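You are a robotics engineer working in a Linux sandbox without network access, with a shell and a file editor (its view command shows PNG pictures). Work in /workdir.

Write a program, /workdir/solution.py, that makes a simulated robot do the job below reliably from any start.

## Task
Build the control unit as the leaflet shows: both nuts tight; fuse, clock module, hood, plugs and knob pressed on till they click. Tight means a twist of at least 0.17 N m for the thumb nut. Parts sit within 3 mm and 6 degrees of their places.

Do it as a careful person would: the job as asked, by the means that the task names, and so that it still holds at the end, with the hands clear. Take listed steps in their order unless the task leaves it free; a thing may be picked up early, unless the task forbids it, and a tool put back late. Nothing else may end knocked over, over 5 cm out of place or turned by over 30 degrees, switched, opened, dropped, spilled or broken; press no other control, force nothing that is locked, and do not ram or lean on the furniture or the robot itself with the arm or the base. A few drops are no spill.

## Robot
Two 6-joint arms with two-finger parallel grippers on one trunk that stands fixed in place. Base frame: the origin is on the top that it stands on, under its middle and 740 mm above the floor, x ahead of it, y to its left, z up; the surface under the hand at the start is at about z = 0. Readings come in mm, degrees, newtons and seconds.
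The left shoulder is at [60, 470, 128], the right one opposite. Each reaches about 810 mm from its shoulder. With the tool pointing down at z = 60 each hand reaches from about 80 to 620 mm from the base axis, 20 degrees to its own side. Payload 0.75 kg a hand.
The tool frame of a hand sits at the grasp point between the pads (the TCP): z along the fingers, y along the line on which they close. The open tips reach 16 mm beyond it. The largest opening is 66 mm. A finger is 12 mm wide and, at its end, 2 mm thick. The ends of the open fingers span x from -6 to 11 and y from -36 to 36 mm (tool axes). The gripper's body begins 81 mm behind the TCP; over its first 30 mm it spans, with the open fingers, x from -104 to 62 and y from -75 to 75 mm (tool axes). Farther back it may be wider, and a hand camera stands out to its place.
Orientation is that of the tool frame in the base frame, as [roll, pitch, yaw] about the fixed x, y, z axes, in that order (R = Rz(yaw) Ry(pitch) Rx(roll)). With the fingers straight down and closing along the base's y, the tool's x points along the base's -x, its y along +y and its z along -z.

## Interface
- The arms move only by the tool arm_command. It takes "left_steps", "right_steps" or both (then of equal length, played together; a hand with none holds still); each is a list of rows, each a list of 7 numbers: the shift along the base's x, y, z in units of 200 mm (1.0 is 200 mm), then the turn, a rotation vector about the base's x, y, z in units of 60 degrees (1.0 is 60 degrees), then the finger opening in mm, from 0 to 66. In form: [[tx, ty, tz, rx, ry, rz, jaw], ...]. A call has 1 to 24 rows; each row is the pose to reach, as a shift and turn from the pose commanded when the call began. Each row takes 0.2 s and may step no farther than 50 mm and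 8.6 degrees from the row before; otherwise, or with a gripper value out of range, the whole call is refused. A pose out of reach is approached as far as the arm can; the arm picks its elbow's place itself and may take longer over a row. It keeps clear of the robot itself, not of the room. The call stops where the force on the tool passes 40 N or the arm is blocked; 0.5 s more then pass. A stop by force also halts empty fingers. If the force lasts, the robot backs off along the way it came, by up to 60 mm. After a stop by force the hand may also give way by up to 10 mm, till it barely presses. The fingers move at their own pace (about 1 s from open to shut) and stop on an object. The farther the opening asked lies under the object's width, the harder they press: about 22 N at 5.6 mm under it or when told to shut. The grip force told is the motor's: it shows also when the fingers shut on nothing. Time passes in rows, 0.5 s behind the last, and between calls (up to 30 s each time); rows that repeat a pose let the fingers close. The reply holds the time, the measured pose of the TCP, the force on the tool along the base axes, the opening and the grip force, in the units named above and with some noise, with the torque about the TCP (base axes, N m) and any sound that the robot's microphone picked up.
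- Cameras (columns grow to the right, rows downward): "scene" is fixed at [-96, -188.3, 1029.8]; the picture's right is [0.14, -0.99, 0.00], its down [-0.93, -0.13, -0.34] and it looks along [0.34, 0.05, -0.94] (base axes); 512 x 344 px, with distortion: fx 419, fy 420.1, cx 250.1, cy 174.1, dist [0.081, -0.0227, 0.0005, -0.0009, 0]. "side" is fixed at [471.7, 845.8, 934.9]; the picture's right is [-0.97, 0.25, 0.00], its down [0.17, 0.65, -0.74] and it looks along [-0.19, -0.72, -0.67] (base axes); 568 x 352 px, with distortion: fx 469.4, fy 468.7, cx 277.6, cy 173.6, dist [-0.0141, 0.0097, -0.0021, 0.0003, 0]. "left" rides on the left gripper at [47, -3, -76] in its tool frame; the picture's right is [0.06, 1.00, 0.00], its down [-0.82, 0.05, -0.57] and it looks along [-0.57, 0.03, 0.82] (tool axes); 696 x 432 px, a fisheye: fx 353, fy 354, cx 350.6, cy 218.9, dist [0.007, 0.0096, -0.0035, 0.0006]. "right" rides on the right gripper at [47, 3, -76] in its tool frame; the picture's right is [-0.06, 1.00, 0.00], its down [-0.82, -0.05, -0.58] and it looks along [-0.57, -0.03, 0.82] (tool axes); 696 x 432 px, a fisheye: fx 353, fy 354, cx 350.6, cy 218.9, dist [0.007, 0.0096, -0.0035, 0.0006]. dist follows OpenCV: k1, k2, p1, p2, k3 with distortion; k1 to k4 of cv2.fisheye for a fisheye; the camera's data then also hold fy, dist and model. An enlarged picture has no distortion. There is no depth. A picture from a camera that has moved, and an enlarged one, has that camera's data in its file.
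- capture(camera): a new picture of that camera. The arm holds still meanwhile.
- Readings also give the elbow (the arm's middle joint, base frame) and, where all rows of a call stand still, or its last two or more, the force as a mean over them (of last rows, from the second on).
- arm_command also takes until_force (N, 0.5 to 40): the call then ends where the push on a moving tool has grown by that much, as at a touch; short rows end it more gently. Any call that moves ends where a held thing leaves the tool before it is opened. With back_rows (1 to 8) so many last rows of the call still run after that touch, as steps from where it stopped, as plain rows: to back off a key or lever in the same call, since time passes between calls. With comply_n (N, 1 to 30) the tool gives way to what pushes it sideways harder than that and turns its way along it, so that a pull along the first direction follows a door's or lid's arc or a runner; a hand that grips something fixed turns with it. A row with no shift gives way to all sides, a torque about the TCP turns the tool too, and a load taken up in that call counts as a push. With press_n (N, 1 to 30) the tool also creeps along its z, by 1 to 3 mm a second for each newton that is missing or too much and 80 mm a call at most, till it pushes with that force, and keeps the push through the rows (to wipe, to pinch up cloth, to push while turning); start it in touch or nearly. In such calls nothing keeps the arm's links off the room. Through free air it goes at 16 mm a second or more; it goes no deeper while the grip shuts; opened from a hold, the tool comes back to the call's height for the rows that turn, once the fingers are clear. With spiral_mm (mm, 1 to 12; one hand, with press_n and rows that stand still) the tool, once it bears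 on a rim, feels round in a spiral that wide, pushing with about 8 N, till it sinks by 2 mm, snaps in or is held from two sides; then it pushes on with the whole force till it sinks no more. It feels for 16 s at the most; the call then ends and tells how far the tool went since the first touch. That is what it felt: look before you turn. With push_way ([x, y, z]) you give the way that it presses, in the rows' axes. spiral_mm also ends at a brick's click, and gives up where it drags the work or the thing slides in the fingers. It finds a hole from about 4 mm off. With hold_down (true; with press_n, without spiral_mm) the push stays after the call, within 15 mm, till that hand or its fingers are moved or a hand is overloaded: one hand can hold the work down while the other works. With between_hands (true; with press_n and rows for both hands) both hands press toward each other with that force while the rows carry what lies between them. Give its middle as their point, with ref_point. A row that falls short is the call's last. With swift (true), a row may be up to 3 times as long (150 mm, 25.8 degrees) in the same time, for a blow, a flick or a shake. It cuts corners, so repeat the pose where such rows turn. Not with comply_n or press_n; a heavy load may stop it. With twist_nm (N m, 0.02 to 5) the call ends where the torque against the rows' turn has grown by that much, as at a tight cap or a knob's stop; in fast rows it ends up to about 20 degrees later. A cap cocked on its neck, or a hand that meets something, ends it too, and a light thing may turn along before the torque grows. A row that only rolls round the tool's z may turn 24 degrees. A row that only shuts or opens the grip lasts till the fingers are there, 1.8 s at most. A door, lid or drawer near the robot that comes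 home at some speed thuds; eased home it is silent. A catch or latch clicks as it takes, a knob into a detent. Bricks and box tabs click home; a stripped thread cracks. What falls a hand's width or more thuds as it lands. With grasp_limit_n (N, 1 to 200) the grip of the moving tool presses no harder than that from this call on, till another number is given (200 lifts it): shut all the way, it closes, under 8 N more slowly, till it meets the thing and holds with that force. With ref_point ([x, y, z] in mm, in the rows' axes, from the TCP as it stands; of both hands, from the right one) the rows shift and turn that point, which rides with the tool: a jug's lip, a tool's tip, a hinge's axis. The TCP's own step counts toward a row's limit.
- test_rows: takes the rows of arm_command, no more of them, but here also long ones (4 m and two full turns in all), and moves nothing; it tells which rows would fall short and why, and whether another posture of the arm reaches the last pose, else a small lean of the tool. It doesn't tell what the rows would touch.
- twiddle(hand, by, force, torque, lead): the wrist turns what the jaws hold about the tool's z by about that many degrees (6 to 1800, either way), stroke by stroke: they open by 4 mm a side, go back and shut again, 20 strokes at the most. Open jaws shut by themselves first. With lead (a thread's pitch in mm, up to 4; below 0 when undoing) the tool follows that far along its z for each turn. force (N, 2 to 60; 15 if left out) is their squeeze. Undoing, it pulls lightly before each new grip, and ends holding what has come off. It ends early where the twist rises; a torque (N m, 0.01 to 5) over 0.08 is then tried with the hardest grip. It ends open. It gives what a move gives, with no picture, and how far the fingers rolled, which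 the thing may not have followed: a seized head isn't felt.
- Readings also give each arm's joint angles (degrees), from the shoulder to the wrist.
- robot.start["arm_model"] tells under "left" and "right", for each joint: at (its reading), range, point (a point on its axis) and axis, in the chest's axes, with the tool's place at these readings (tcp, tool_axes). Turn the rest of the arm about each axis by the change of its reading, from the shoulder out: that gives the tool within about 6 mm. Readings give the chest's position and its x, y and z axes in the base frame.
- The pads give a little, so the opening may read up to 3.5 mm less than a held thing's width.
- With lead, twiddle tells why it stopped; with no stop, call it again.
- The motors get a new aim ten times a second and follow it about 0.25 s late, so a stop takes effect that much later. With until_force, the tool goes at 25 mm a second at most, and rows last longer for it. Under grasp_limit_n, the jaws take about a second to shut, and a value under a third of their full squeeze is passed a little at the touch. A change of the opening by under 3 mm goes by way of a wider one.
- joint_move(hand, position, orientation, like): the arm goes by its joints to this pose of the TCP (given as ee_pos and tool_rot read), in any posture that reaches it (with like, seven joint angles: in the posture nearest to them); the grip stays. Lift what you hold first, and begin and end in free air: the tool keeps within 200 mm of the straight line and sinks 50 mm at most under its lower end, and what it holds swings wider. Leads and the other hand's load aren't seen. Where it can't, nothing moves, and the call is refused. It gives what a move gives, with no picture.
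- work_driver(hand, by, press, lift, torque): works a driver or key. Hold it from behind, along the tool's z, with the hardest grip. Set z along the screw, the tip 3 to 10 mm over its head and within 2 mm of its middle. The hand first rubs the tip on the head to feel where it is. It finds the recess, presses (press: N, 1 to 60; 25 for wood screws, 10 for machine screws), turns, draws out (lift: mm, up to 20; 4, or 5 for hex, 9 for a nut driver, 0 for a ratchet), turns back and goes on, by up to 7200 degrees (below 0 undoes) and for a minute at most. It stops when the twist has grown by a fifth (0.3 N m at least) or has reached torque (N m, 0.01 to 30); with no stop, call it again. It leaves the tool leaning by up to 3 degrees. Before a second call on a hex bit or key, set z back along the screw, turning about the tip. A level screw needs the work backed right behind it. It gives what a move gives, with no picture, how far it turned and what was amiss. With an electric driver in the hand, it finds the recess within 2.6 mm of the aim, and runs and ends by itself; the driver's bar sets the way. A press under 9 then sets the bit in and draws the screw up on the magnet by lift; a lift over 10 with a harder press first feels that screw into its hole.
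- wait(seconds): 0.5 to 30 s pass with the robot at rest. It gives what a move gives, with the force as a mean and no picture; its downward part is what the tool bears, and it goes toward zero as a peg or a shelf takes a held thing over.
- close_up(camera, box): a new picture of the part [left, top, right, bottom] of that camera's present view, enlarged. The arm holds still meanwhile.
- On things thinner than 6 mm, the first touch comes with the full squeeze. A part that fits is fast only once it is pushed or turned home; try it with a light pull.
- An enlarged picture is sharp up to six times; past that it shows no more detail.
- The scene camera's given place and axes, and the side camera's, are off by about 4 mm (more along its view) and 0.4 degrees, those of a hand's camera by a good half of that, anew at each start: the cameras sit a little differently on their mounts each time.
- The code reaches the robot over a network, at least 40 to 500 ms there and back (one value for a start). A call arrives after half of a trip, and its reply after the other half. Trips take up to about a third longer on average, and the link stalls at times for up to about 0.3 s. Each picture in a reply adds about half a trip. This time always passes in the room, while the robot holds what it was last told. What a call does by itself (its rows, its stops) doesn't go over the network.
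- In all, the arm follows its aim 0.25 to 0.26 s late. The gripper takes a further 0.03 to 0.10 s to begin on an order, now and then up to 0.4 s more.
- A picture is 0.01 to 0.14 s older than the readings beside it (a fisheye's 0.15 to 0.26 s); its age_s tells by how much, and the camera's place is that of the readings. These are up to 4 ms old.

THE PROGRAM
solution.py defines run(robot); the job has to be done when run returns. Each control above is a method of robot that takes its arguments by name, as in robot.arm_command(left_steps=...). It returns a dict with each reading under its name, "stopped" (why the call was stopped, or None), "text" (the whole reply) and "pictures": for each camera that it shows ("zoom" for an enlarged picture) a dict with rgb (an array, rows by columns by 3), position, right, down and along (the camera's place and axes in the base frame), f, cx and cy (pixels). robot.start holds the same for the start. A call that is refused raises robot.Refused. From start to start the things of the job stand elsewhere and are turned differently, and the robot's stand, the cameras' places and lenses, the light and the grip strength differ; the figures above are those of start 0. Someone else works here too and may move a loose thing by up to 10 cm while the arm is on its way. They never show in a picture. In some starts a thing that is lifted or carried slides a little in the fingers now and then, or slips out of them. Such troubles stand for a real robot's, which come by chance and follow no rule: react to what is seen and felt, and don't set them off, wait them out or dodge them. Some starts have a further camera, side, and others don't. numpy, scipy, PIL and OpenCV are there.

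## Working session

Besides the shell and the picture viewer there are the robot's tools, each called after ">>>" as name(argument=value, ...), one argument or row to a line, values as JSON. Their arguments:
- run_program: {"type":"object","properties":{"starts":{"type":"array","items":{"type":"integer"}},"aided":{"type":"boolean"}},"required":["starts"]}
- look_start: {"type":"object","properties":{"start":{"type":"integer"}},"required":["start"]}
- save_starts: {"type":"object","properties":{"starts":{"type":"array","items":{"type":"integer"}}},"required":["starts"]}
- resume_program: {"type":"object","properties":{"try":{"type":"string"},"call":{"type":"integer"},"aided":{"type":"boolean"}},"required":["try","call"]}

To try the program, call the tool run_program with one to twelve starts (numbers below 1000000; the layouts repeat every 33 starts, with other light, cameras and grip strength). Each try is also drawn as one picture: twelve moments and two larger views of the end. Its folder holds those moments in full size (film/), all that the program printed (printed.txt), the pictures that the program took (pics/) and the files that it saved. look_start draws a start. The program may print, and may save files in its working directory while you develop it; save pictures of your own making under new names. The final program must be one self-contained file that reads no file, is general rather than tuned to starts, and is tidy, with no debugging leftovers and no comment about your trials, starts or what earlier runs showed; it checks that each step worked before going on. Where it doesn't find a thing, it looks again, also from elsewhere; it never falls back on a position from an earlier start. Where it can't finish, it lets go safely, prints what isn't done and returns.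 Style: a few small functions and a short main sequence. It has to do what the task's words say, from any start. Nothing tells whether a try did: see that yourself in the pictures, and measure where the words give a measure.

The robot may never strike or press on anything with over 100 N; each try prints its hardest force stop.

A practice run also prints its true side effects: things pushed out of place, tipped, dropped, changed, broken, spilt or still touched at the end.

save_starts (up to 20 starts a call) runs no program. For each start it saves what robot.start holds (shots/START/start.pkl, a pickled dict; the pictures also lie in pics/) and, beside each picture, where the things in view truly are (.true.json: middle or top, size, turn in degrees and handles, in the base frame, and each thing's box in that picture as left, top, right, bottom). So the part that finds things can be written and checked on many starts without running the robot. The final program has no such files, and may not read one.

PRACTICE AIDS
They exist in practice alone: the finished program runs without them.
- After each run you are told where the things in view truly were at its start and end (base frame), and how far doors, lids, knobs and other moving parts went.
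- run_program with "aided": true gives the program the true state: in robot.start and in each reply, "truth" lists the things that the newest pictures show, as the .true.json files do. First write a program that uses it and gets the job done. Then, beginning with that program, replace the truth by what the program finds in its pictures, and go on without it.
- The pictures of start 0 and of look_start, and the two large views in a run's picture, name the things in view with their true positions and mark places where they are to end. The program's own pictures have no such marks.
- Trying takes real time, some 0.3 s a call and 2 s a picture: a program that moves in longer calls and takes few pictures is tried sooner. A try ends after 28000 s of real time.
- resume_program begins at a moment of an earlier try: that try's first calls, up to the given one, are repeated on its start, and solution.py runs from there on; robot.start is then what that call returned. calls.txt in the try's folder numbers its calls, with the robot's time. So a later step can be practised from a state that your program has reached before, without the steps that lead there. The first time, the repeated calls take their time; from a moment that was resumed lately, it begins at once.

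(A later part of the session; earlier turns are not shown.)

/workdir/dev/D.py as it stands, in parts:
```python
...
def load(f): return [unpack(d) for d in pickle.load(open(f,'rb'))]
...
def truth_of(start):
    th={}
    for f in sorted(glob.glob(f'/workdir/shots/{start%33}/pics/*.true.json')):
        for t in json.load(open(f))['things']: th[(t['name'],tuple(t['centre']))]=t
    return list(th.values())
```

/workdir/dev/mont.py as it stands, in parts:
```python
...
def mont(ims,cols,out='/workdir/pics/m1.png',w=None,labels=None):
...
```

```bash
cd /workdir && cat src/b_robot.py src/c_survey.py dev/S.py dev/D.py dev/mont.py dev/show.py solution.py
```

```text
# ---------------------------------------------------------------- cameras

LENS_SIZE = np.array([696, 432])


class View:
    """A hand camera's picture with the pose that it was truly taken from."""

    def __init__(self, picture, pose):
        self.rgb, self.pose = picture['rgb'], pose
        self.focal = np.array([picture['f'], picture.get('fy', picture['f'])])
        self.centre = np.array([picture['cx'], picture['cy']])
        self.dist = picture['dist'] if picture.get('model') == 'fisheye' else None

    def _stretch(self, theta):
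        return 1 + sum(k * theta ** (2 * i + 2) for i, k in enumerate(self.dist))

    def pixels(self, points):
        p = (np.asarray(points) - self.pose[:3, 3]) @ self.pose[:3, :3]
        if self.dist is None:
            return p[..., :2] / np.maximum(p[..., 2:], 1e-3) * self.focal + self.centre
        theta = np.minimum(np.arctan2(np.linalg.norm(p[..., :2], axis=-1, keepdims=True), p[..., 2:]), 1.5)
        return unit(p[..., :2]) * theta * self._stretch(theta) * self.focal + self.centre

    def rays(self, pixels):
        """Directions in the camera's own axes."""
        xy = (np.asarray(pixels, float) - self.centre) / self.focal
        if self.dist is None:
            return unit(np.c_[xy, np.ones(len(xy))])
        theta = radius = np.linalg.norm(xy, axis=-1, keepdims=True)
        for _ in range(6):
            theta = radius / self._stretch(theta)
        return np.c_[unit(xy) * np.sin(theta), np.cos(theta)]


def picture_axes(picture):
    axes = np.eye(4)
    axes[:3, :3] = Rotation.from_matrix(np.c_[picture['right'], picture['down'], picture['along']]).as_matrix()
    return axes


# ---------------------------------------------------------------- arms

class Trouble(Exception):
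    """A step did not work."""


class Arm:
    """One arm with its camera. Poses going in and out are true ones, not readings."""

    def __init__(self, robot, side):
        self.robot, self.side, self.reply = robot, side, robot.start
        self.shoulder = np.array(robot.start['arm_model'][side]['point'][1]) + [0, 0, robot.start['chest position'][2]]
        self.lens = robot.start['pictures'][side]
        self.mount = shift(47, 2.8 if side == 'right' else -2.8, -75.8)
        self.mount[:3, :3] = (inverse(self.reading) @ picture_axes(self.lens))[:3, :3]
        self.errors = np.zeros(12)
        self.jaw = min(self.read('opening'), 66)
        self.aim = self.reading

    def read(self, name):
        return self.reply[f'{self.side}_{name}']

    @property
    def reading(self):
        pose = shift(*self.read('ee_pos'))
        pose[:3, :3] = Rotation.from_euler('xyz', self.read('tool_rot'), degrees=True).as_matrix()
        return pose

    @property
    def pose(self):
        return self.corrected(self.reading, self.errors[:6])

    def corrected(self, pose, offsets):
        return forward(self.shoulder, joints(self.shoulder, pose) + offsets)

    def camera(self, reading, errors):
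        return self.corrected(reading, errors[:6]) @ shift(*errors[6:9]) @ self.mount @ turn(errors[9:])

    def call(self, control, **options):
        self.reply = getattr(self.robot, control)(**options)
        return self.reply

    def play(self, steps, jaw=None, **options):
        """Sends rows of shift and turn, counted from the present aim."""
        self.jaw = self.jaw if jaw is None else float(np.clip(jaw, 0, 66))
        rows = [[*map(float, np.r_[step[:3] / 200, step[3:] / 60]), self.jaw] for step in np.array(steps, float)]
        self.call('arm_command', **{f'{self.side}_steps': rows}, **options)
        self.aim = self.reading if self.reply['stopped'] else nudged(self.aim, np.array(steps[-1], float))
        return self.reply

    def follow(self, route, jaw=None):
        """Runs along route(0..1), given in readings, with a soft start and stop."""
        poses = [route(t) for t in np.linspace(0, 1, 13)]
        hops = np.array([gap(a, b) for a, b in zip(poses, poses[1:])])
        rows = 12 * max(np.linalg.norm(hops[:, :3], axis=1).max() / 46, np.linalg.norm(hops[:, 3:], axis=1).max() / 8)
        pace = np.cumsum([0.5] + [1] * int(rows) + [0.4, 0.1])
        poses = [route(t) for t in pace / pace[-1]]
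        for first in range(0, len(poses), 20):
            if self.play([gap(self.aim, pose) for pose in poses[first:first + 20]], jaw)['stopped']:
                raise Trouble(f'the {self.side} arm was stopped: {self.reply["stopped"]}')

    def swing(self, pose, jaw=None):
        """Goes by the joints."""
        start, end = joints(self.shoulder, self.aim), joints(self.shoulder, pose) - self.errors[:6]
        self.follow(lambda t: forward(self.shoulder, start + t * (end - start)), jaw)

    def slide(self, pose, jaw=None):
        """Goes in a straight line."""
        start = self.aim
        step = gap(start, self.corrected(pose, -self.errors[:6]))
        self.follow(lambda t: nudged(start, t * step), jaw)

    def view(self, picture):
        reading = picture_axes(picture) @ inverse(self.mount)
        reading[:3, 3] = self.reading[:3, 3]
        view = View(picture, self.camera(reading, self.errors))
        view.arm, view.reading, view.jaw = self, reading, self.read('opening')
        return view

    def snapshot(self):
        return self.view(self.robot.capture(camera=self.side)['pictures'][self.side])

    def close_up(self, points, margin=1.2):
        """An enlarged picture that takes in the points."""
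        pixels = View(self.lens, self.camera(self.reading, self.errors)).pixels(points)
        middle = (pixels.min(0) + pixels.max(0)) / 2
        half = np.clip(margin * np.ptp(pixels, axis=0).max() / 2, 60, 260)
        low = np.clip(middle - half, 0, LENS_SIZE - 40)
        box = np.r_[low, np.clip(middle + half, low + 40, LENS_SIZE)]
        return self.view(self.robot.close_up(camera=self.side, box=[int(v) for v in box])['pictures']['zoom'])


def tool_pose(place, heading, pitch=0, roll=0):
    """The tool pointing down, with the camera looking toward the heading; pitch makes it look steeper."""
    return shift(*place) @ turn(Z * heading) @ turn(X * roll) @ turn(Y * pitch) @ DOWN


def reach_margin(arm, pose):
    """How many degrees the joints keep from their ends, and from a stretched elbow, at the pose."""
    q = joints(arm.shoulder, pose) - arm.errors[:6]
    return min(np.min(q - JOINT_RANGE[:, 0]), np.min(JOINT_RANGE[:, 1] - q), q[2] - 24, q[4] - 15)


# ---------------------------------------------------------------- calibration

ERROR_SPREAD = np.array([0.4, 0.4, 0.4, 3, 3, 3, 2, 2, 2.5, 0.25, 0.25, 0.25])


def features(view, mask):
    grey = cv2.cvtColor(view.rgb, cv2.COLOR_RGB2GRAY)
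    keys, marks = cv2.SIFT_create(contrastThreshold=0.02, enable_precise_upscale=True).detectAndCompute(grey, mask)
    small = [i for i, key in enumerate(keys) if key.size < 12]
    return view.rays([keys[i].pt for i in small]), unit(np.sqrt(marks[small]))


def matches(first, second):
    likeness = first[1] @ second[1].T
    best, top = likeness.argmax(1), np.partition(likeness, -2, axis=1)[:, -2:]
    sure = (1 - top[:, 1] < 0.5 * (1 - top[:, 0])) & (likeness.argmax(0)[best] == np.arange(len(best)))
    return first[0][sure], second[0][best[sure]]


def clear_mask(views):
    """The pixels that the black fingers leave free."""
    brightest = np.max([view.rgb.max(2) for view in views], axis=0)
    free = cv2.GaussianBlur(brightest, (0, 0), 1.5) > 0.5 * np.median(brightest[:120])
    return cv2.erode(free.astype(np.uint8), np.ones((7, 7)))


def calibrate(arms, views):
    """Finds the joints' offsets and the cameras' mounts at which the rays to the same features meet."""
    masks = {arm: clear_mask([view for view in views if view.arm is arm]) for arm in arms}
    found = [features(view, masks[view.arm]) for view in views]
    pairs = [(i, j, *matches(found[i], found[j])) for i, j in itertools.combinations(range(len(views)), 2)]
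    pairs = [pair for pair in pairs if len(pair[2]) >= 8]

    def cameras(errors):
        return [view.arm.camera(view.reading, errors.reshape(-1, 12)[arms.index(view.arm)]) for view in views]

    def misses(errors):
        poses = cameras(errors)
        a = np.vstack([rays @ poses[i][:3, :3].T for i, _, rays, _ in pairs])
        b = np.vstack([rays @ poses[j][:3, :3].T for _, j, _, rays in pairs])
        t = np.repeat([poses[i][:3, 3] - poses[j][:3, 3] for i, j, _, _ in pairs], [len(p[2]) for p in pairs], axis=0)
        across = np.cross(a, t)
        return 353 * (across * b).sum(1) / np.sqrt((across ** 2).sum(1) + (np.cross(b, t) ** 2).sum(1))

    spread = np.tile(ERROR_SPREAD, len(arms))
    errors = np.zeros(len(spread))
    for round_ in range(16):
        scale, miss = max(0.3, 25 * 0.67 ** round_), misses(errors)
        if round_ % 3 == 0:
            slope = np.array([(misses(errors + 1e-3 * d) - miss) / 1e-3 for d in np.eye(len(errors))]).T
        weight = 1 / (1 + (miss / scale) ** 2) ** 2 / (2 * scale) ** 2
        errors -= np.linalg.solve(slope.T @ (slope * weight[:, None]) + np.diag(spread ** -2.0),
                                  slope.T @ (weight * miss) + errors / spread ** 2)
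    if np.mean(abs(miss) < 1) < 0.3:
        raise Trouble('the pictures do not agree on where the arms are')
    for arm, own in zip(arms, errors.reshape(-1, 12)):
        arm.errors = own
    for view, pose in zip(views, cameras(errors)):
        view.pose, view.mask = pose, masks[view.arm]
    print('calibration', errors.round(2).reshape(-1, 12), (abs(miss) < 0.6).sum(), len(miss))  #DBG


# ---------------------------------------------------------------- survey

PARKED = {'left': (300, 380, 230, -20, 0, 0), 'right': (300, -380, 230, 20, 0, 0)}
SURVEY = {
    'left': [(310, 220, 240, 80, 35, -20), (320, 110, 260, 50, 35, -10), (220, 60, 250, 0, 30, -20), (340, 110, 240, -50, 5, 10),
             (310, 180, 260, -90, 25, 10), (380, 50, 260, 170, 35, 0), (280, 20, 250, 165, 25, 10), (250, 200, 210, -150, 25, 0),
             (380, 280, 220, -60, 10, 0)],
    'right': [(320, -330, 250, 60, 20, 0), (350, -370, 250, 150, 35, 0), (240, -270, 260, -170, 35, 0), (290, -50, 260, -170, 35, -10),
              (300, -50, 230, -40, 30, -10), (240, -300, 240, 20, 30, 10), (180, -280, 260, 10, 20, -15), (300, -460, 260, -140, 35, 10),
              (400, -380, 240, -120, 30, 10)],
}


def park(arm):
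    arm.swing(tool_pose(PARKED[arm.side][:3], *PARKED[arm.side][3:]))


def survey(arms):
    """Pictures of the whole bench from both hands."""
    views = []
    for arm in arms:
        park(arm)
    for arm in arms:
        for station in SURVEY[arm.side]:
            arm.swing(tool_pose(station[:3], *station[3:]), jaw=66)
            arm.call('wait', seconds=0.5)
            views.append(arm.snapshot())
        park(arm)
    return views
"""loads all source pieces into one namespace"""
import glob,os
os.environ.setdefault('OPENBLAS_NUM_THREADS','1')
for _f in sorted(glob.glob('/workdir/src/[a-z]_*.py')):
    exec(compile(open(_f).read(),_f,'exec'),globals())
np.set_printoptions(precision=2,suppress=True,linewidth=200)
cv2.setNumThreads(1)
"""dev helpers"""
import pickle,json,glob,time
from S import *
def pack(v,**kw):
    d={k:x for k,x in v.__dict__.items() if k in('pose','focal','centre','dist','reading','jaw','mask')}
    d['png']=cv2.imencode('.png',v.rgb)[1]; d['side']=v.arm.side if hasattr(v,'arm') else None; d.update(kw); return d
def unpack(d):
    v=View.__new__(View); v.__dict__.update(d); v.rgb=cv2.imdecode(d['png'],1); return v
def load(f): return [unpack(d) for d in pickle.load(open(f,'rb'))]
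def dump(vs,f): pickle.dump(vs,open(f,'wb'))
def truth_of(start):
    th={}
    for f in sorted(glob.glob(f'/workdir/shots/{start%33}/pics/*.true.json')):
        for t in json.load(open(f))['things']: th[(t['name'],tuple(t['centre']))]=t
    return list(th.values())
import sys,cv2,numpy as np
def mont(ims,cols,out='/workdir/pics/m1.png',w=None,labels=None):
    ims=[cv2.imread(i) if isinstance(i,str) else i for i in ims]
    if w: ims=[cv2.resize(i,(w,int(round(w*i.shape[0]/i.shape[1]))),interpolation=cv2.INTER_AREA if i.shape[1]>w else cv2.INTER_CUBIC) for i in ims]
    H=max(i.shape[0] for i in ims);W=max(i.shape[1] for i in ims)
    ims=[np.pad(i,((0,H-i.shape[0]),(0,W-i.shape[1]),(0,0))) for i in ims]
    if labels:
        for i,l in zip(ims,labels): cv2.putText(i,str(l),(4,16),0,0.5,(0,0,0),3); cv2.putText(i,str(l),(4,16),0,0.5,(0,255,255),1)
    while len(ims)%cols: ims.append(np.zeros_like(ims[0]))
    cv2.imwrite(out,np.vstack([np.hstack(ims[i:i+cols]) for i in range(0,len(ims),cols)]))
if __name__=='__main__':
    cols=int(sys.argv[1]); w=int(sys.argv[2]); fs=sys.argv[3:]
    mont(fs,cols,w=w,labels=[f.split('/')[-1][:-4] for f in fs])
import sys; sys.path.insert(0,'/workdir/dev')
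from D import *
from mont import mont
name=sys.argv[1]; w=int(sys.argv[2]); cols=int(sys.argv[3]); ims=[];L=[]
for r in sys.argv[4:]:
    for i,v in enumerate(load(f'/workdir/runs/{r}/parts.pkl')):
        if any(n in v.name for n in name.split(',')): ims.append(v.rgb[...,::-1].copy()); L.append(f'{r[4:]}:{i} f{v.focal[0]:.0f}')
mont(ims,cols,w=w,labels=L)
import sys; sys.path.insert(0,'/workdir/dev')
from D import *
def run(robot):
    arms=[Arm(robot,s) for s in ('left','right')]
    things=robot.start['truth']
    t=time.time(); views=survey(arms); print('survey',time.time()-t,arms[1].reply['clock'])
    t=time.process_time(); calibrate(arms,views); print('cal cpu',time.process_time()-t)
    dump([pack(v) for v in views],'survey.pkl'); out=[]
    for arm in arms:
        for th in things:
            c=np.array(th['centre']); size=np.array(th['size'])
            if (c[1]>20)!=(arm.side=='left'): continue
            if th['name']=='spacer' and th['tilt']==0 and c[2]<20: continue
            big=size.max()>100
            box=c+np.array(list(itertools.product((-1,1),repeat=3)))*size.max()*(0.42 if big else 0.6)*[1,1,0.3 if big else 1]
            for hd,pitch in ((0,15),(100,-15),(-100,-15),(180,-10)):
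                az=np.degrees(np.arctan2(*(c-arm.shoulder)[1::-1]))
                T=tool_pose((0,0,0),az+hd*0.9,pitch)
                d=(T@arm.mount)[:3,:3]@unit(np.array([0,-0.38 if big else -0.25,1]))
                T[:3,3]=c-d*(230 if big else 185)-(T@arm.mount)[:3,3]
                B=apply(T,list(itertools.product((-104,62),(-75,75),(-81,-150))))
                if reach_margin(arm,T)<3 or (B[:,0]-0.57*B[:,2]).max()>460 and c[1]>-380 or np.hypot(B[:,0],B[:,1]).min()<70 or T[2,3]<85: continue
                try:
                    arm.swing(raised(T,30) if T[2,3]<120 else T,66); arm.slide(T); arm.call('wait',seconds=0.5)
                except Trouble as e: print(e); continue
                out.append(pack(arm.close_up(box,1.0),name=th['name'],truth=th))
                if T[2,3]<120: arm.slide(raised(T,30))
        park(arm)
    dump(out,'parts.pkl'); print(len(out))
```

```bash
cd /workdir && cat dev/t_meas.py dev/t_ortho.py dev/xl.py; python -c "
import sys; sys.path.insert(0,'dev')
from D import *
for t in truth_of(4): print(t)
"; ls runs/005_start4 runs/005_start4/pics | head -30
```

```text
import sys; sys.path[:0]=['/workdir/dev']
from D import *
from mont import mont
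def ortho(run,name,z,S=6,W=90,H=32):
    vs=[v for v in load(f'/workdir/runs/{run}/parts.pkl') if name in v.name]; th=vs[0].truth
    T=shift(*th['centre'][:2],th['foot_top_z'][0])@turn(Z*th['yaw'])
    G=np.stack(np.meshgrid(np.arange(-W,W,1/S),np.arange(H,-H,-1/S),[z]),-1)[:,:,0]
    st=[cv2.remap(v.rgb,v.pixels(apply(T,G)).astype(np.float32),None,cv2.INTER_LINEAR).astype(float) for v in vs]
    im=(np.clip(np.median(st,0)/255*1.5,0,1)**0.8*255).astype(np.uint8)[...,::-1].copy()
    for x in range(-W,W+1,10):
        for y in range(-30,31,10): cv2.circle(im,((x+W)*S,(H-y)*S),1,(255,0,255),-1)
        cv2.putText(im,str(x),((x+W)*S-8,2*H*S-3),0,0.35,(0,255,255))
    return im
L=[('005_start17','base',8),('005_start17','base',12),('005_start17','supply',1.6),('005_start17','supply',10),('005_start17','logic',1.6),('005_start17','logic',10),('005_start17','hood',77),('005_start5','display',19)]
mont([ortho(*l,S=5) for l in L],2,labels=L)
import sys; sys.path[:0]=['/workdir/dev']
from D import *
from mont import mont
ims=[]
for r in ('005_start4','005_start5','005_start11','005_start17'):
    vs=load(f'/workdir/runs/{r}/survey.pkl'); t=time.time()
    G=np.stack(np.meshgrid(np.arange(600,0,-1.),np.arange(360,-600,-1.),[12],indexing='ij'),-1)[:,:,0]
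    st=[];med=[]
    for v in vs:
        uv=v.pixels(G).astype(np.float32); im=cv2.remap(v.rgb,uv,None,cv2.INTER_LINEAR).astype(np.float32)
        ok=(cv2.remap(v.mask,uv,None,cv2.INTER_NEAREST)>0)&(unit(v.pose[:3,3]-G)[...,2]>0.62)
        m=np.median(im[ok],axis=0); med.append(m); im=im/m*110; im[~ok]=np.nan; st.append(im[::1,::1].astype(np.float16))
    st=np.sort(np.array(st),axis=0); n=(~np.isnan(st)).sum(0)
    o=(np.take_along_axis(st,(np.maximum(n-1,0)//2)[None],0)[0].astype(float)+np.take_along_axis(st,(n//2)[None].clip(0,17),0)[0])/2
    ims.append(np.nan_to_num(o).clip(0,255).astype(np.uint8)[...,::-1].copy()); print(r,np.array(med).astype(int).tolist(),time.time()-t)
mont(ims,2)
mont([v.rgb[...,::-1].copy() for v in vs[::3]]+[vs[0].mask[...,None].repeat(3,2)*255],4,out='/workdir/pics/m2.png',w=400)
"""experiment helpers"""
import numpy as np, pickle, time
from scipy.spatial.transform import Rotation as Rot
DOWN=np.array([[-1,0,0],[0,1,0],[0,0,-1.]])
def Rz(a): return Rot.from_euler('z',a,degrees=True).as_matrix()
def Ry(a): return Rot.from_euler('y',a,degrees=True).as_matrix()
def Rx(a): return Rot.from_euler('x',a,degrees=True).as_matrix()
def rv(R): return Rot.from_matrix(R).as_rotvec(degrees=True)
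def vr(v): return Rot.from_rotvec(v,degrees=True).as_matrix()
class X:
    def __init__(s,robot):
        s.robot=robot; s.r=robot.start; s.log=[('start',None,{k:v for k,v in robot.start.items() if k!='pictures'})]
        s.jaw={h:66 for h in ('left','right')}; s.pics=[]
        s.cmd={h:[s.p(h),s.R(h)] for h in ('left','right')}
    def p(s,h): return np.array(s.r[h+'_ee_pos'],float)
    def R(s,h): return Rot.from_euler('xyz',s.r[h+'_tool_rot'],degrees=True).as_matrix()
    def call(s,name,**kw):
        r=getattr(s.robot,name)(**kw)
        if 'left_ee_pos' in r: s.r=r
        s.log.append((name,kw,{k:v for k,v in r.items() if k!='pictures'}))
        return r
    def rows(s,h,rows,**kw):
        rr=[[*(np.array(r[:3])/200),*(np.array(r[3:6])/60),r[6] if len(r)>6 else s.jaw[h]] for r in rows]
        rr=[[float(v) for v in r] for r in rr]
        s.jaw[h]=rr[-1][6]
        r=s.call('arm_command',**{h+'_steps':rr},**kw)
        s.cmd[h]=[s.cmd[h][0]+np.array(rows[-1][:3]),vr(rows[-1][3:6])@s.cmd[h][1]]
        return r
    def rel(s,h,d,w=(0,0,0),jaw=None,step=35,hold=0,**kw):
        d=np.array(d,float);w=np.array(w,float)
        n=max(1,int(np.ceil(max(np.linalg.norm(d)/step,np.linalg.norm(w)/8))))
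        j=s.jaw[h] if jaw is None else jaw
        if n>22:
            s.rel(h,d/2,w/2,jaw,step); return s.rel(h,d/2,w/2,jaw,step,hold,**kw)
        return s.rows(h,[[*(d*min(1,i/n)),*(w*min(1,i/n)),j] for i in range(1,n+1+hold)],**kw)
    def go(s,h,p,R=DOWN,**kw):
        return s.rel(h,np.array(p)-s.p(h),rv(R@s.R(h).T),**kw)
    def goc(s,h,p,R=DOWN,**kw):
        return s.rel(h,np.array(p)-s.cmd[h][0],rv(R@s.cmd[h][1].T),**kw)
    def zoom(s,cam,box,tag=None):
        r=s.call('close_up',camera=cam,box=[int(b) for b in box]); p=dict(r['pictures']['zoom']); p['tag']=tag;p['cam']=cam;p['r']=s.log[-1][2] if 'left_ee_pos' in r else {k:v for k,v in s.r.items() if k!='pictures'}
        s.pics.append(p); return p
    def cap(s,cam,tag=None):
        r=s.call('capture',camera=cam); p=dict(r['pictures'][cam]); p['tag']=tag;p['cam']=cam;p['r']={k:v for k,v in s.r.items() if k!='pictures'}
        s.pics.append(p); return p
    def save(s): pickle.dump((s.log,s.pics),open('log.pkl','wb'))
    def show(s,h,tag=''):
        r=s.r; print(tag,r['clock'],r[h+'_ee_pos'],r[h+'_tool_rot'],'F',r[h+'_contact_force'],'T',r[h+'_torque'],'o',r[h+'_opening'],r[h+'_grasp_force'],r['stopped'] or '')
{'name': 'control unit base', 'centre': [264.0, -51.0, 36.0], 'size': [170.0, 58.0, 72.0], 'yaw': -98.0, 'tilt': 0, 'foot_top_z': [0.0, 72.0], 'box': [222, 115, 277, 160]}
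{'name': 'supply board', 'centre': [226.0, -240.0, 22.0], 'size': [156.0, 46.0, 18.0], 'yaw': -88.0, 'tilt': 0, 'foot_top_z': [13.0, 31.0], 'box': [271, 156, 325, 192]}
{'name': 'logic board', 'centre': [304.0, -238.0, 21.0], 'size': [156.0, 46.0, 17.0], 'yaw': -88.0, 'tilt': 0, 'foot_top_z': [13.0, 30.0], 'box': [283, 136, 335, 169]}
{'name': 'display board', 'centre': [56.0, -252.0, 23.0], 'size': [156.0, 46.0, 32.0], 'yaw': 156.0, 'tilt': 5, 'foot_top_z': [0.0, 46.0], 'box': [248, 202, 301, 248]}
{'name': 'spacer', 'centre': [193.0, 269.0, 11.0], 'size': [14.0, 14.0, 22.0], 'yaw': -74.0, 'tilt': 0, 'foot_top_z': [0.0, 22.0], 'box': [148, 108, 154, 114]}
{'name': 'spacer', 'centre': [389.0, 255.0, 23.0], 'size': [14.0, 14.0, 22.0], 'yaw': -94.0, 'tilt': 0, 'foot_top_z': [12.0, 34.0], 'box': [185, 61, 190, 68]}
{'name': 'spacer', 'centre': [197.0, 189.0, 7.0], 'size': [14.0, 14.0, 22.0], 'yaw': -92.0, 'tilt': 90, 'foot_top_z': [-3.0, 17.0], 'box': [169, 118, 177, 126]}
{'name': 'spacer', 'centre': [335.0, 49.0, 11.0], 'size': [14.0, 14.0, 22.0], 'yaw': 21.0, 'tilt': 0, 'foot_top_z': [0.0, 22.0], 'box': [231, 102, 236, 109]}
{'name': 'thumb nut', 'centre': [103.0, 100.0, 7.0], 'size': [24.0, 24.0, 13.0], 'yaw': 169.0, 'tilt': 0, 'foot_top_z': [0.0, 13.0], 'box': [176, 154, 185, 162]}
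{'name': 'thumb nut', 'centre': [364.0, -87.0, 7.0], 'size': [24.0, 24.0, 13.0], 'yaw': -92.0, 'tilt': 0, 'foot_top_z': [0.0, 13.0], 'box': [271, 113, 278, 121]}
{'name': 'blade fuse', 'centre': [156.0, 33.0, 3.0], 'size': [19.0, 5.0, 19.0], 'yaw': 70.0, 'tilt': 90, 'foot_top_z': [0.0, 5.0], 'box': [204, 150, 213, 157]}
{'name': 'clock module', 'centre': [291.0, 54.0, 7.0], 'size': [24.0, 14.0, 18.0], 'yaw': 180.0, 'tilt': 90, 'foot_top_z': [0.0, 14.0], 'box': [221, 112, 229, 121]}
{'name': 'terminal plug', 'centre': [98.0, -61.0, 13.0], 'size': [24.0, 13.0, 26.0], 'yaw': 79.0, 'tilt': 0, 'foot_top_z': [0.0, 26.0], 'box': [219, 177, 228, 187]}
{'name': 'terminal plug', 'centre': [382.0, 11.0, 13.0], 'size': [19.0, 13.0, 26.0], 'yaw': 173.0, 'tilt': 0, 'foot_top_z': [0.0, 26.0], 'box': [247, 94, 254, 103]}
{'name': 'control knob', 'centre': [170.0, -171.0, 11.0], 'size': [22.0, 22.0, 16.0], 'yaw': 142.0, 'tilt': 16, 'foot_top_z': [-1.0, 23.0], 'box': [264, 175, 273, 183]}
{'name': 'control unit hood', 'centre': [315.0, -434.0, 38.0], 'size': [170.0, 58.0, 77.0], 'yaw': 109.0, 'tilt': 0, 'foot_top_z': [0.0, 77.0], 'box': [338, 157, 381, 188]}
runs/005_start4:
calls.txt
film
film.png
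parts.pkl
pics
printed.txt
solution.py
survey.pkl

runs/005_start4/pics:
000_left.json
000_left.png
000_right.json
000_right.png
000_scene.json
000_scene.png
000_side.json
000_side.png
006_left.json
006_left.png
009_left.json
009_left.png
013_left.json
013_left.png
017_left.json
017_left.png
020_left.json
020_left.png
024_left.json
```

View /workdir/start0/pics/000_scene.png

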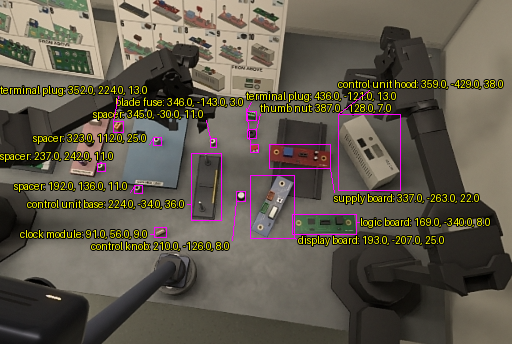

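```bash
cd /workdir && python dev/show.py fuse,clock 330 5 005_start4 005_start11 005_start17 && python -c "
import cv2; print(cv2.imread('pics/m1.png').shape)"
```

```text
(1320, 1650, 3)
```

View /workdir/pics/m1.png

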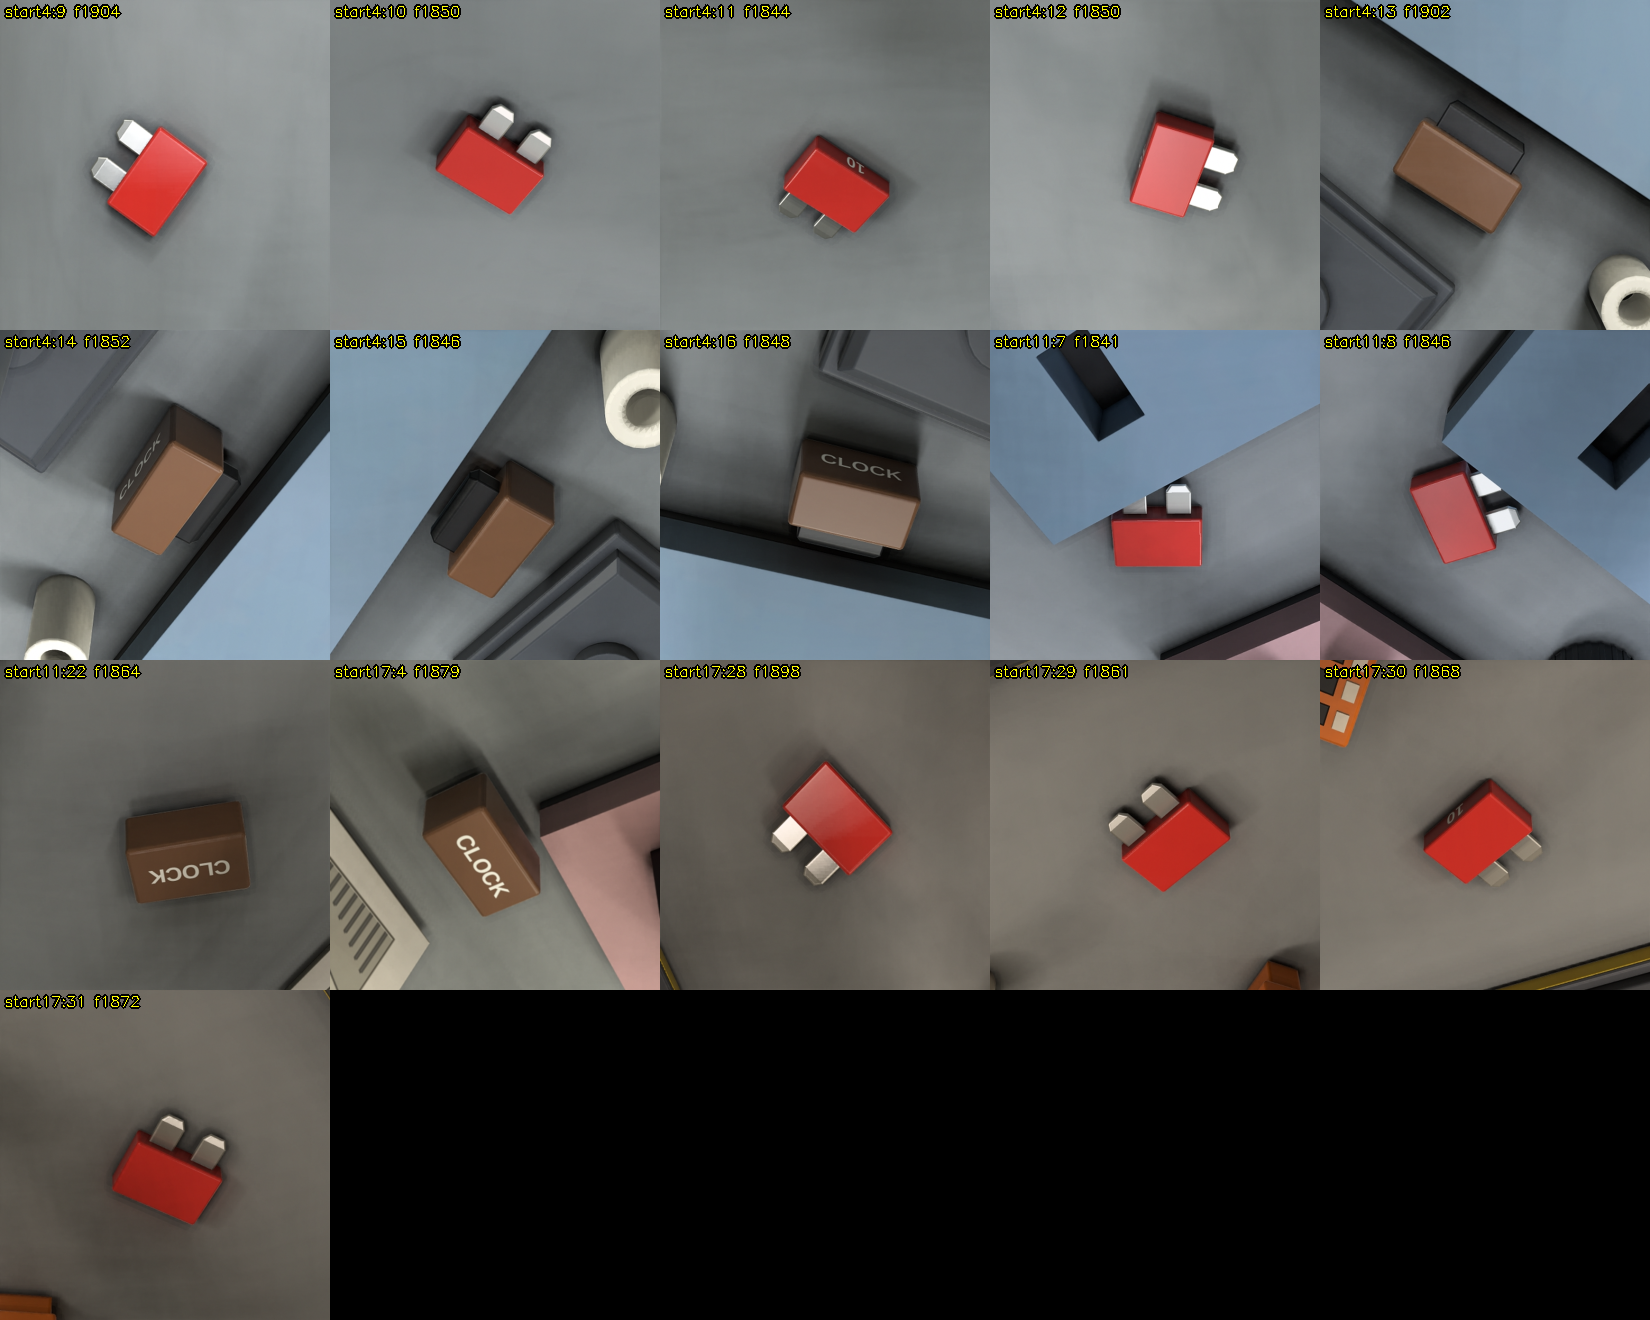

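```bash
cd /workdir && python - <<'E'
import sys; sys.path.insert(0,'/workdir/dev')
from D import *
from mont import mont
ims=[];L=[]
for r in ('005_start4','005_start5','005_start11','005_start17'):
    for i,v in enumerate(load(f'/workdir/runs/{r}/parts.pkl')):
        print(r[9:],i,v.name.split()[-1],v.truth['tilt'],end='; ')
        if ('plug' in v.name and r in('005_start5','005_start17')) or ('knob' in v.name and r=='005_start4') or ('nut' in v.name and r=='005_start11') or ('spacer' in v.name and r=='005_start5'):
            ims.append(v.rgb[110:-110,110:-110,::-1].copy()); L.append(f'{r[9:]}:{i}')
print(len(ims))
mont(ims[:28],7,w=230,labels=L)
E
```

```text
4 0 spacer 0; 4 1 spacer 0; 4 2 spacer 0; 4 3 spacer 0; 4 4 spacer 90; 4 5 spacer 90; 4 6 spacer 90; 4 7 spacer 90; 4 8 nut 0; 4 9 fuse 90; 4 10 fuse 90; 4 11 fuse 90; 4 12 fuse 90; 4 13 module 90; 4 14 module 90; 4 15 module 90; 4 16 module 90; 4 17 base 0; 4 18 base 0; 4 19 base 0; 4 20 base 0; 4 21 board 0; 4 22 board 0; 4 23 board 0; 4 24 board 0; 4 25 board 0; 4 26 board 0; 4 27 board 0; 4 28 board 0; 4 29 board 5; 4 30 board 5; 4 31 board 5; 4 32 board 5; 4 33 nut 0; 4 34 nut 0; 4 35 nut 0; 4 36 nut 0; 4 37 plug 0; 4 38 plug 0; 4 39 plug 0; 4 40 knob 16; 4 41 knob 16; 4 42 knob 16; 4 43 knob 16; 4 44 hood 0; 4 45 hood 0; 4 46 hood 0; 4 47 hood 0; 5 0 spacer 90; 5 1 spacer 90; 5 2 spacer 90; 5 3 spacer 90; 5 4 nut 0; 5 5 nut 0; 5 6 plug 90; 5 7 plug 90; 5 8 plug 90; 5 9 knob 0; 5 10 knob 0; 5 11 knob 0; 5 12 knob 0; 5 13 base 0; 5 14 base 0; 5 15 board 0; 5 16 board 0; 5 17 board 0; 5 18 board 0; 5 19 board 0; 5 20 board 0; 5 21 board 0; 5 22 board 0; 5 23 board 2; 5 24 board 2; 5 25 board 2; 5 26 board 2; 5 27 nut 0; 5 28 fuse 90; 5 29 fuse 90; 5 30 fuse 90; 5 31 fuse 90; 5 32 hood 0; 5 33 hood 0; 5 34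 hood 0; 5 35 hood 0; 11 0 nut 0; 11 1 nut 0; 11 2 nut 0; 11 3 nut 180; 11 4 nut 180; 11 5 nut 180; 11 6 nut 180; 11 7 fuse 90; 11 8 fuse 90; 11 9 base 0; 11 10 base 0; 11 11 base 0; 11 12 base 0; 11 13 board 0; 11 14 board 0; 11 15 board 0; 11 16 board 0; 11 17 board 9; 11 18 board 9; 11 19 board 9; 11 20 board 9; 11 21 board 0; 11 22 module 0; 11 23 plug 0; 11 24 plug 0; 11 25 knob 0; 11 26 knob 0; 11 27 hood 0; 11 28 hood 0; 11 29 hood 0; 11 30 hood 0; 17 0 nut 0; 17 1 nut 0; 17 2 nut 0; 17 3 nut 0; 17 4 module 0; 17 5 plug 0; 17 6 plug 0; 17 7 plug 0; 17 8 base 0; 17 9 base 0; 17 10 base 0; 17 11 base 0; 17 12 board 0; 17 13 board 0; 17 14 board 0; 17 15 board 0; 17 16 board 0; 17 17 board 0; 17 18 board 0; 17 19 board 0; 17 20 board 2; 17 21 board 2; 17 22 board 2; 17 23 board 2; 17 24 nut 0; 17 25 nut 0; 17 26 nut 0; 17 27 nut 0; 17 28 fuse 90; 17 29 fuse 90; 17 30 fuse 90; 17 31 fuse 90; 17 32 plug 0; 17 33 plug 0; 17 34 plug 0; 17 35 knob 0; 17 36 knob 0; 17 37 hood 0; 17 38 hood 0; 17 39 hood 0; 17 40 hood 0; 24
```

View /workdir/pics/m1.png

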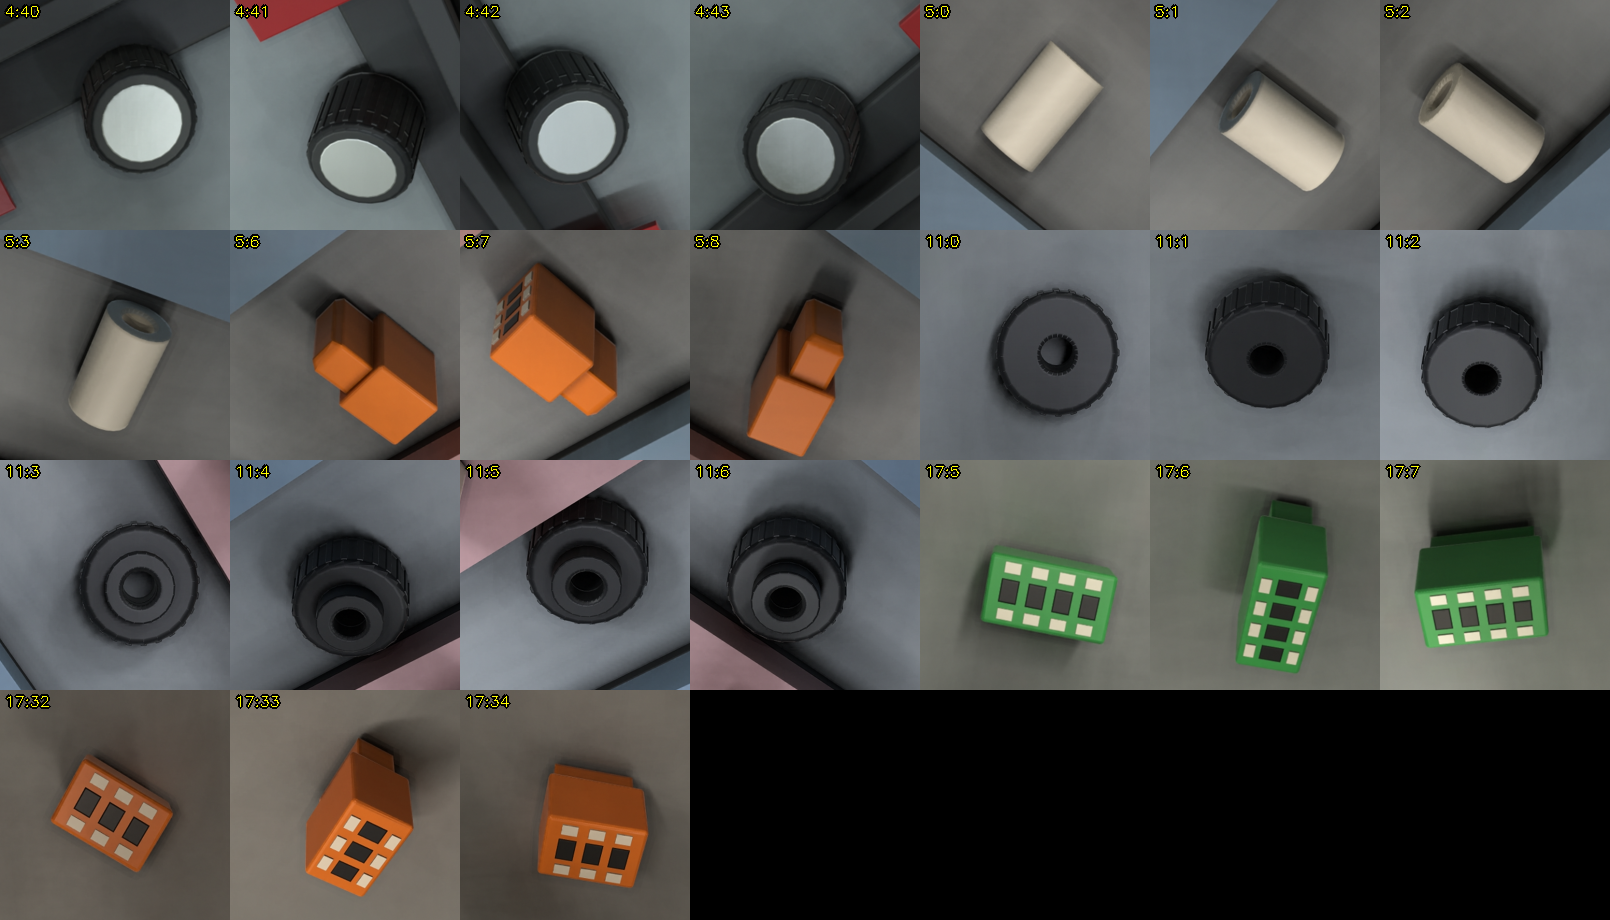

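```bash
cd /workdir && python - <<'E'
import sys; sys.path.insert(0,'/workdir/dev')
from D import *
from mont import mont
vs=load('/workdir/runs/005_start17/parts.pkl')
mont([vs[i].rgb[...,::-1].copy() for i in (9,10,13,17,21,38)],3,w=600,labels=[9,10,13,17,21,38])
print([(round(vs[i].focal[0]),vs[i].rgb.shape) for i in (9,10,13,17,21,38)])
E
```

```text
[(596, (696, 696, 3)), (618, (696, 696, 3)), (667, (696, 696, 3)), (676, (696, 696, 3)), (796, (696, 696, 3)), (714, (696, 696, 3))]
```

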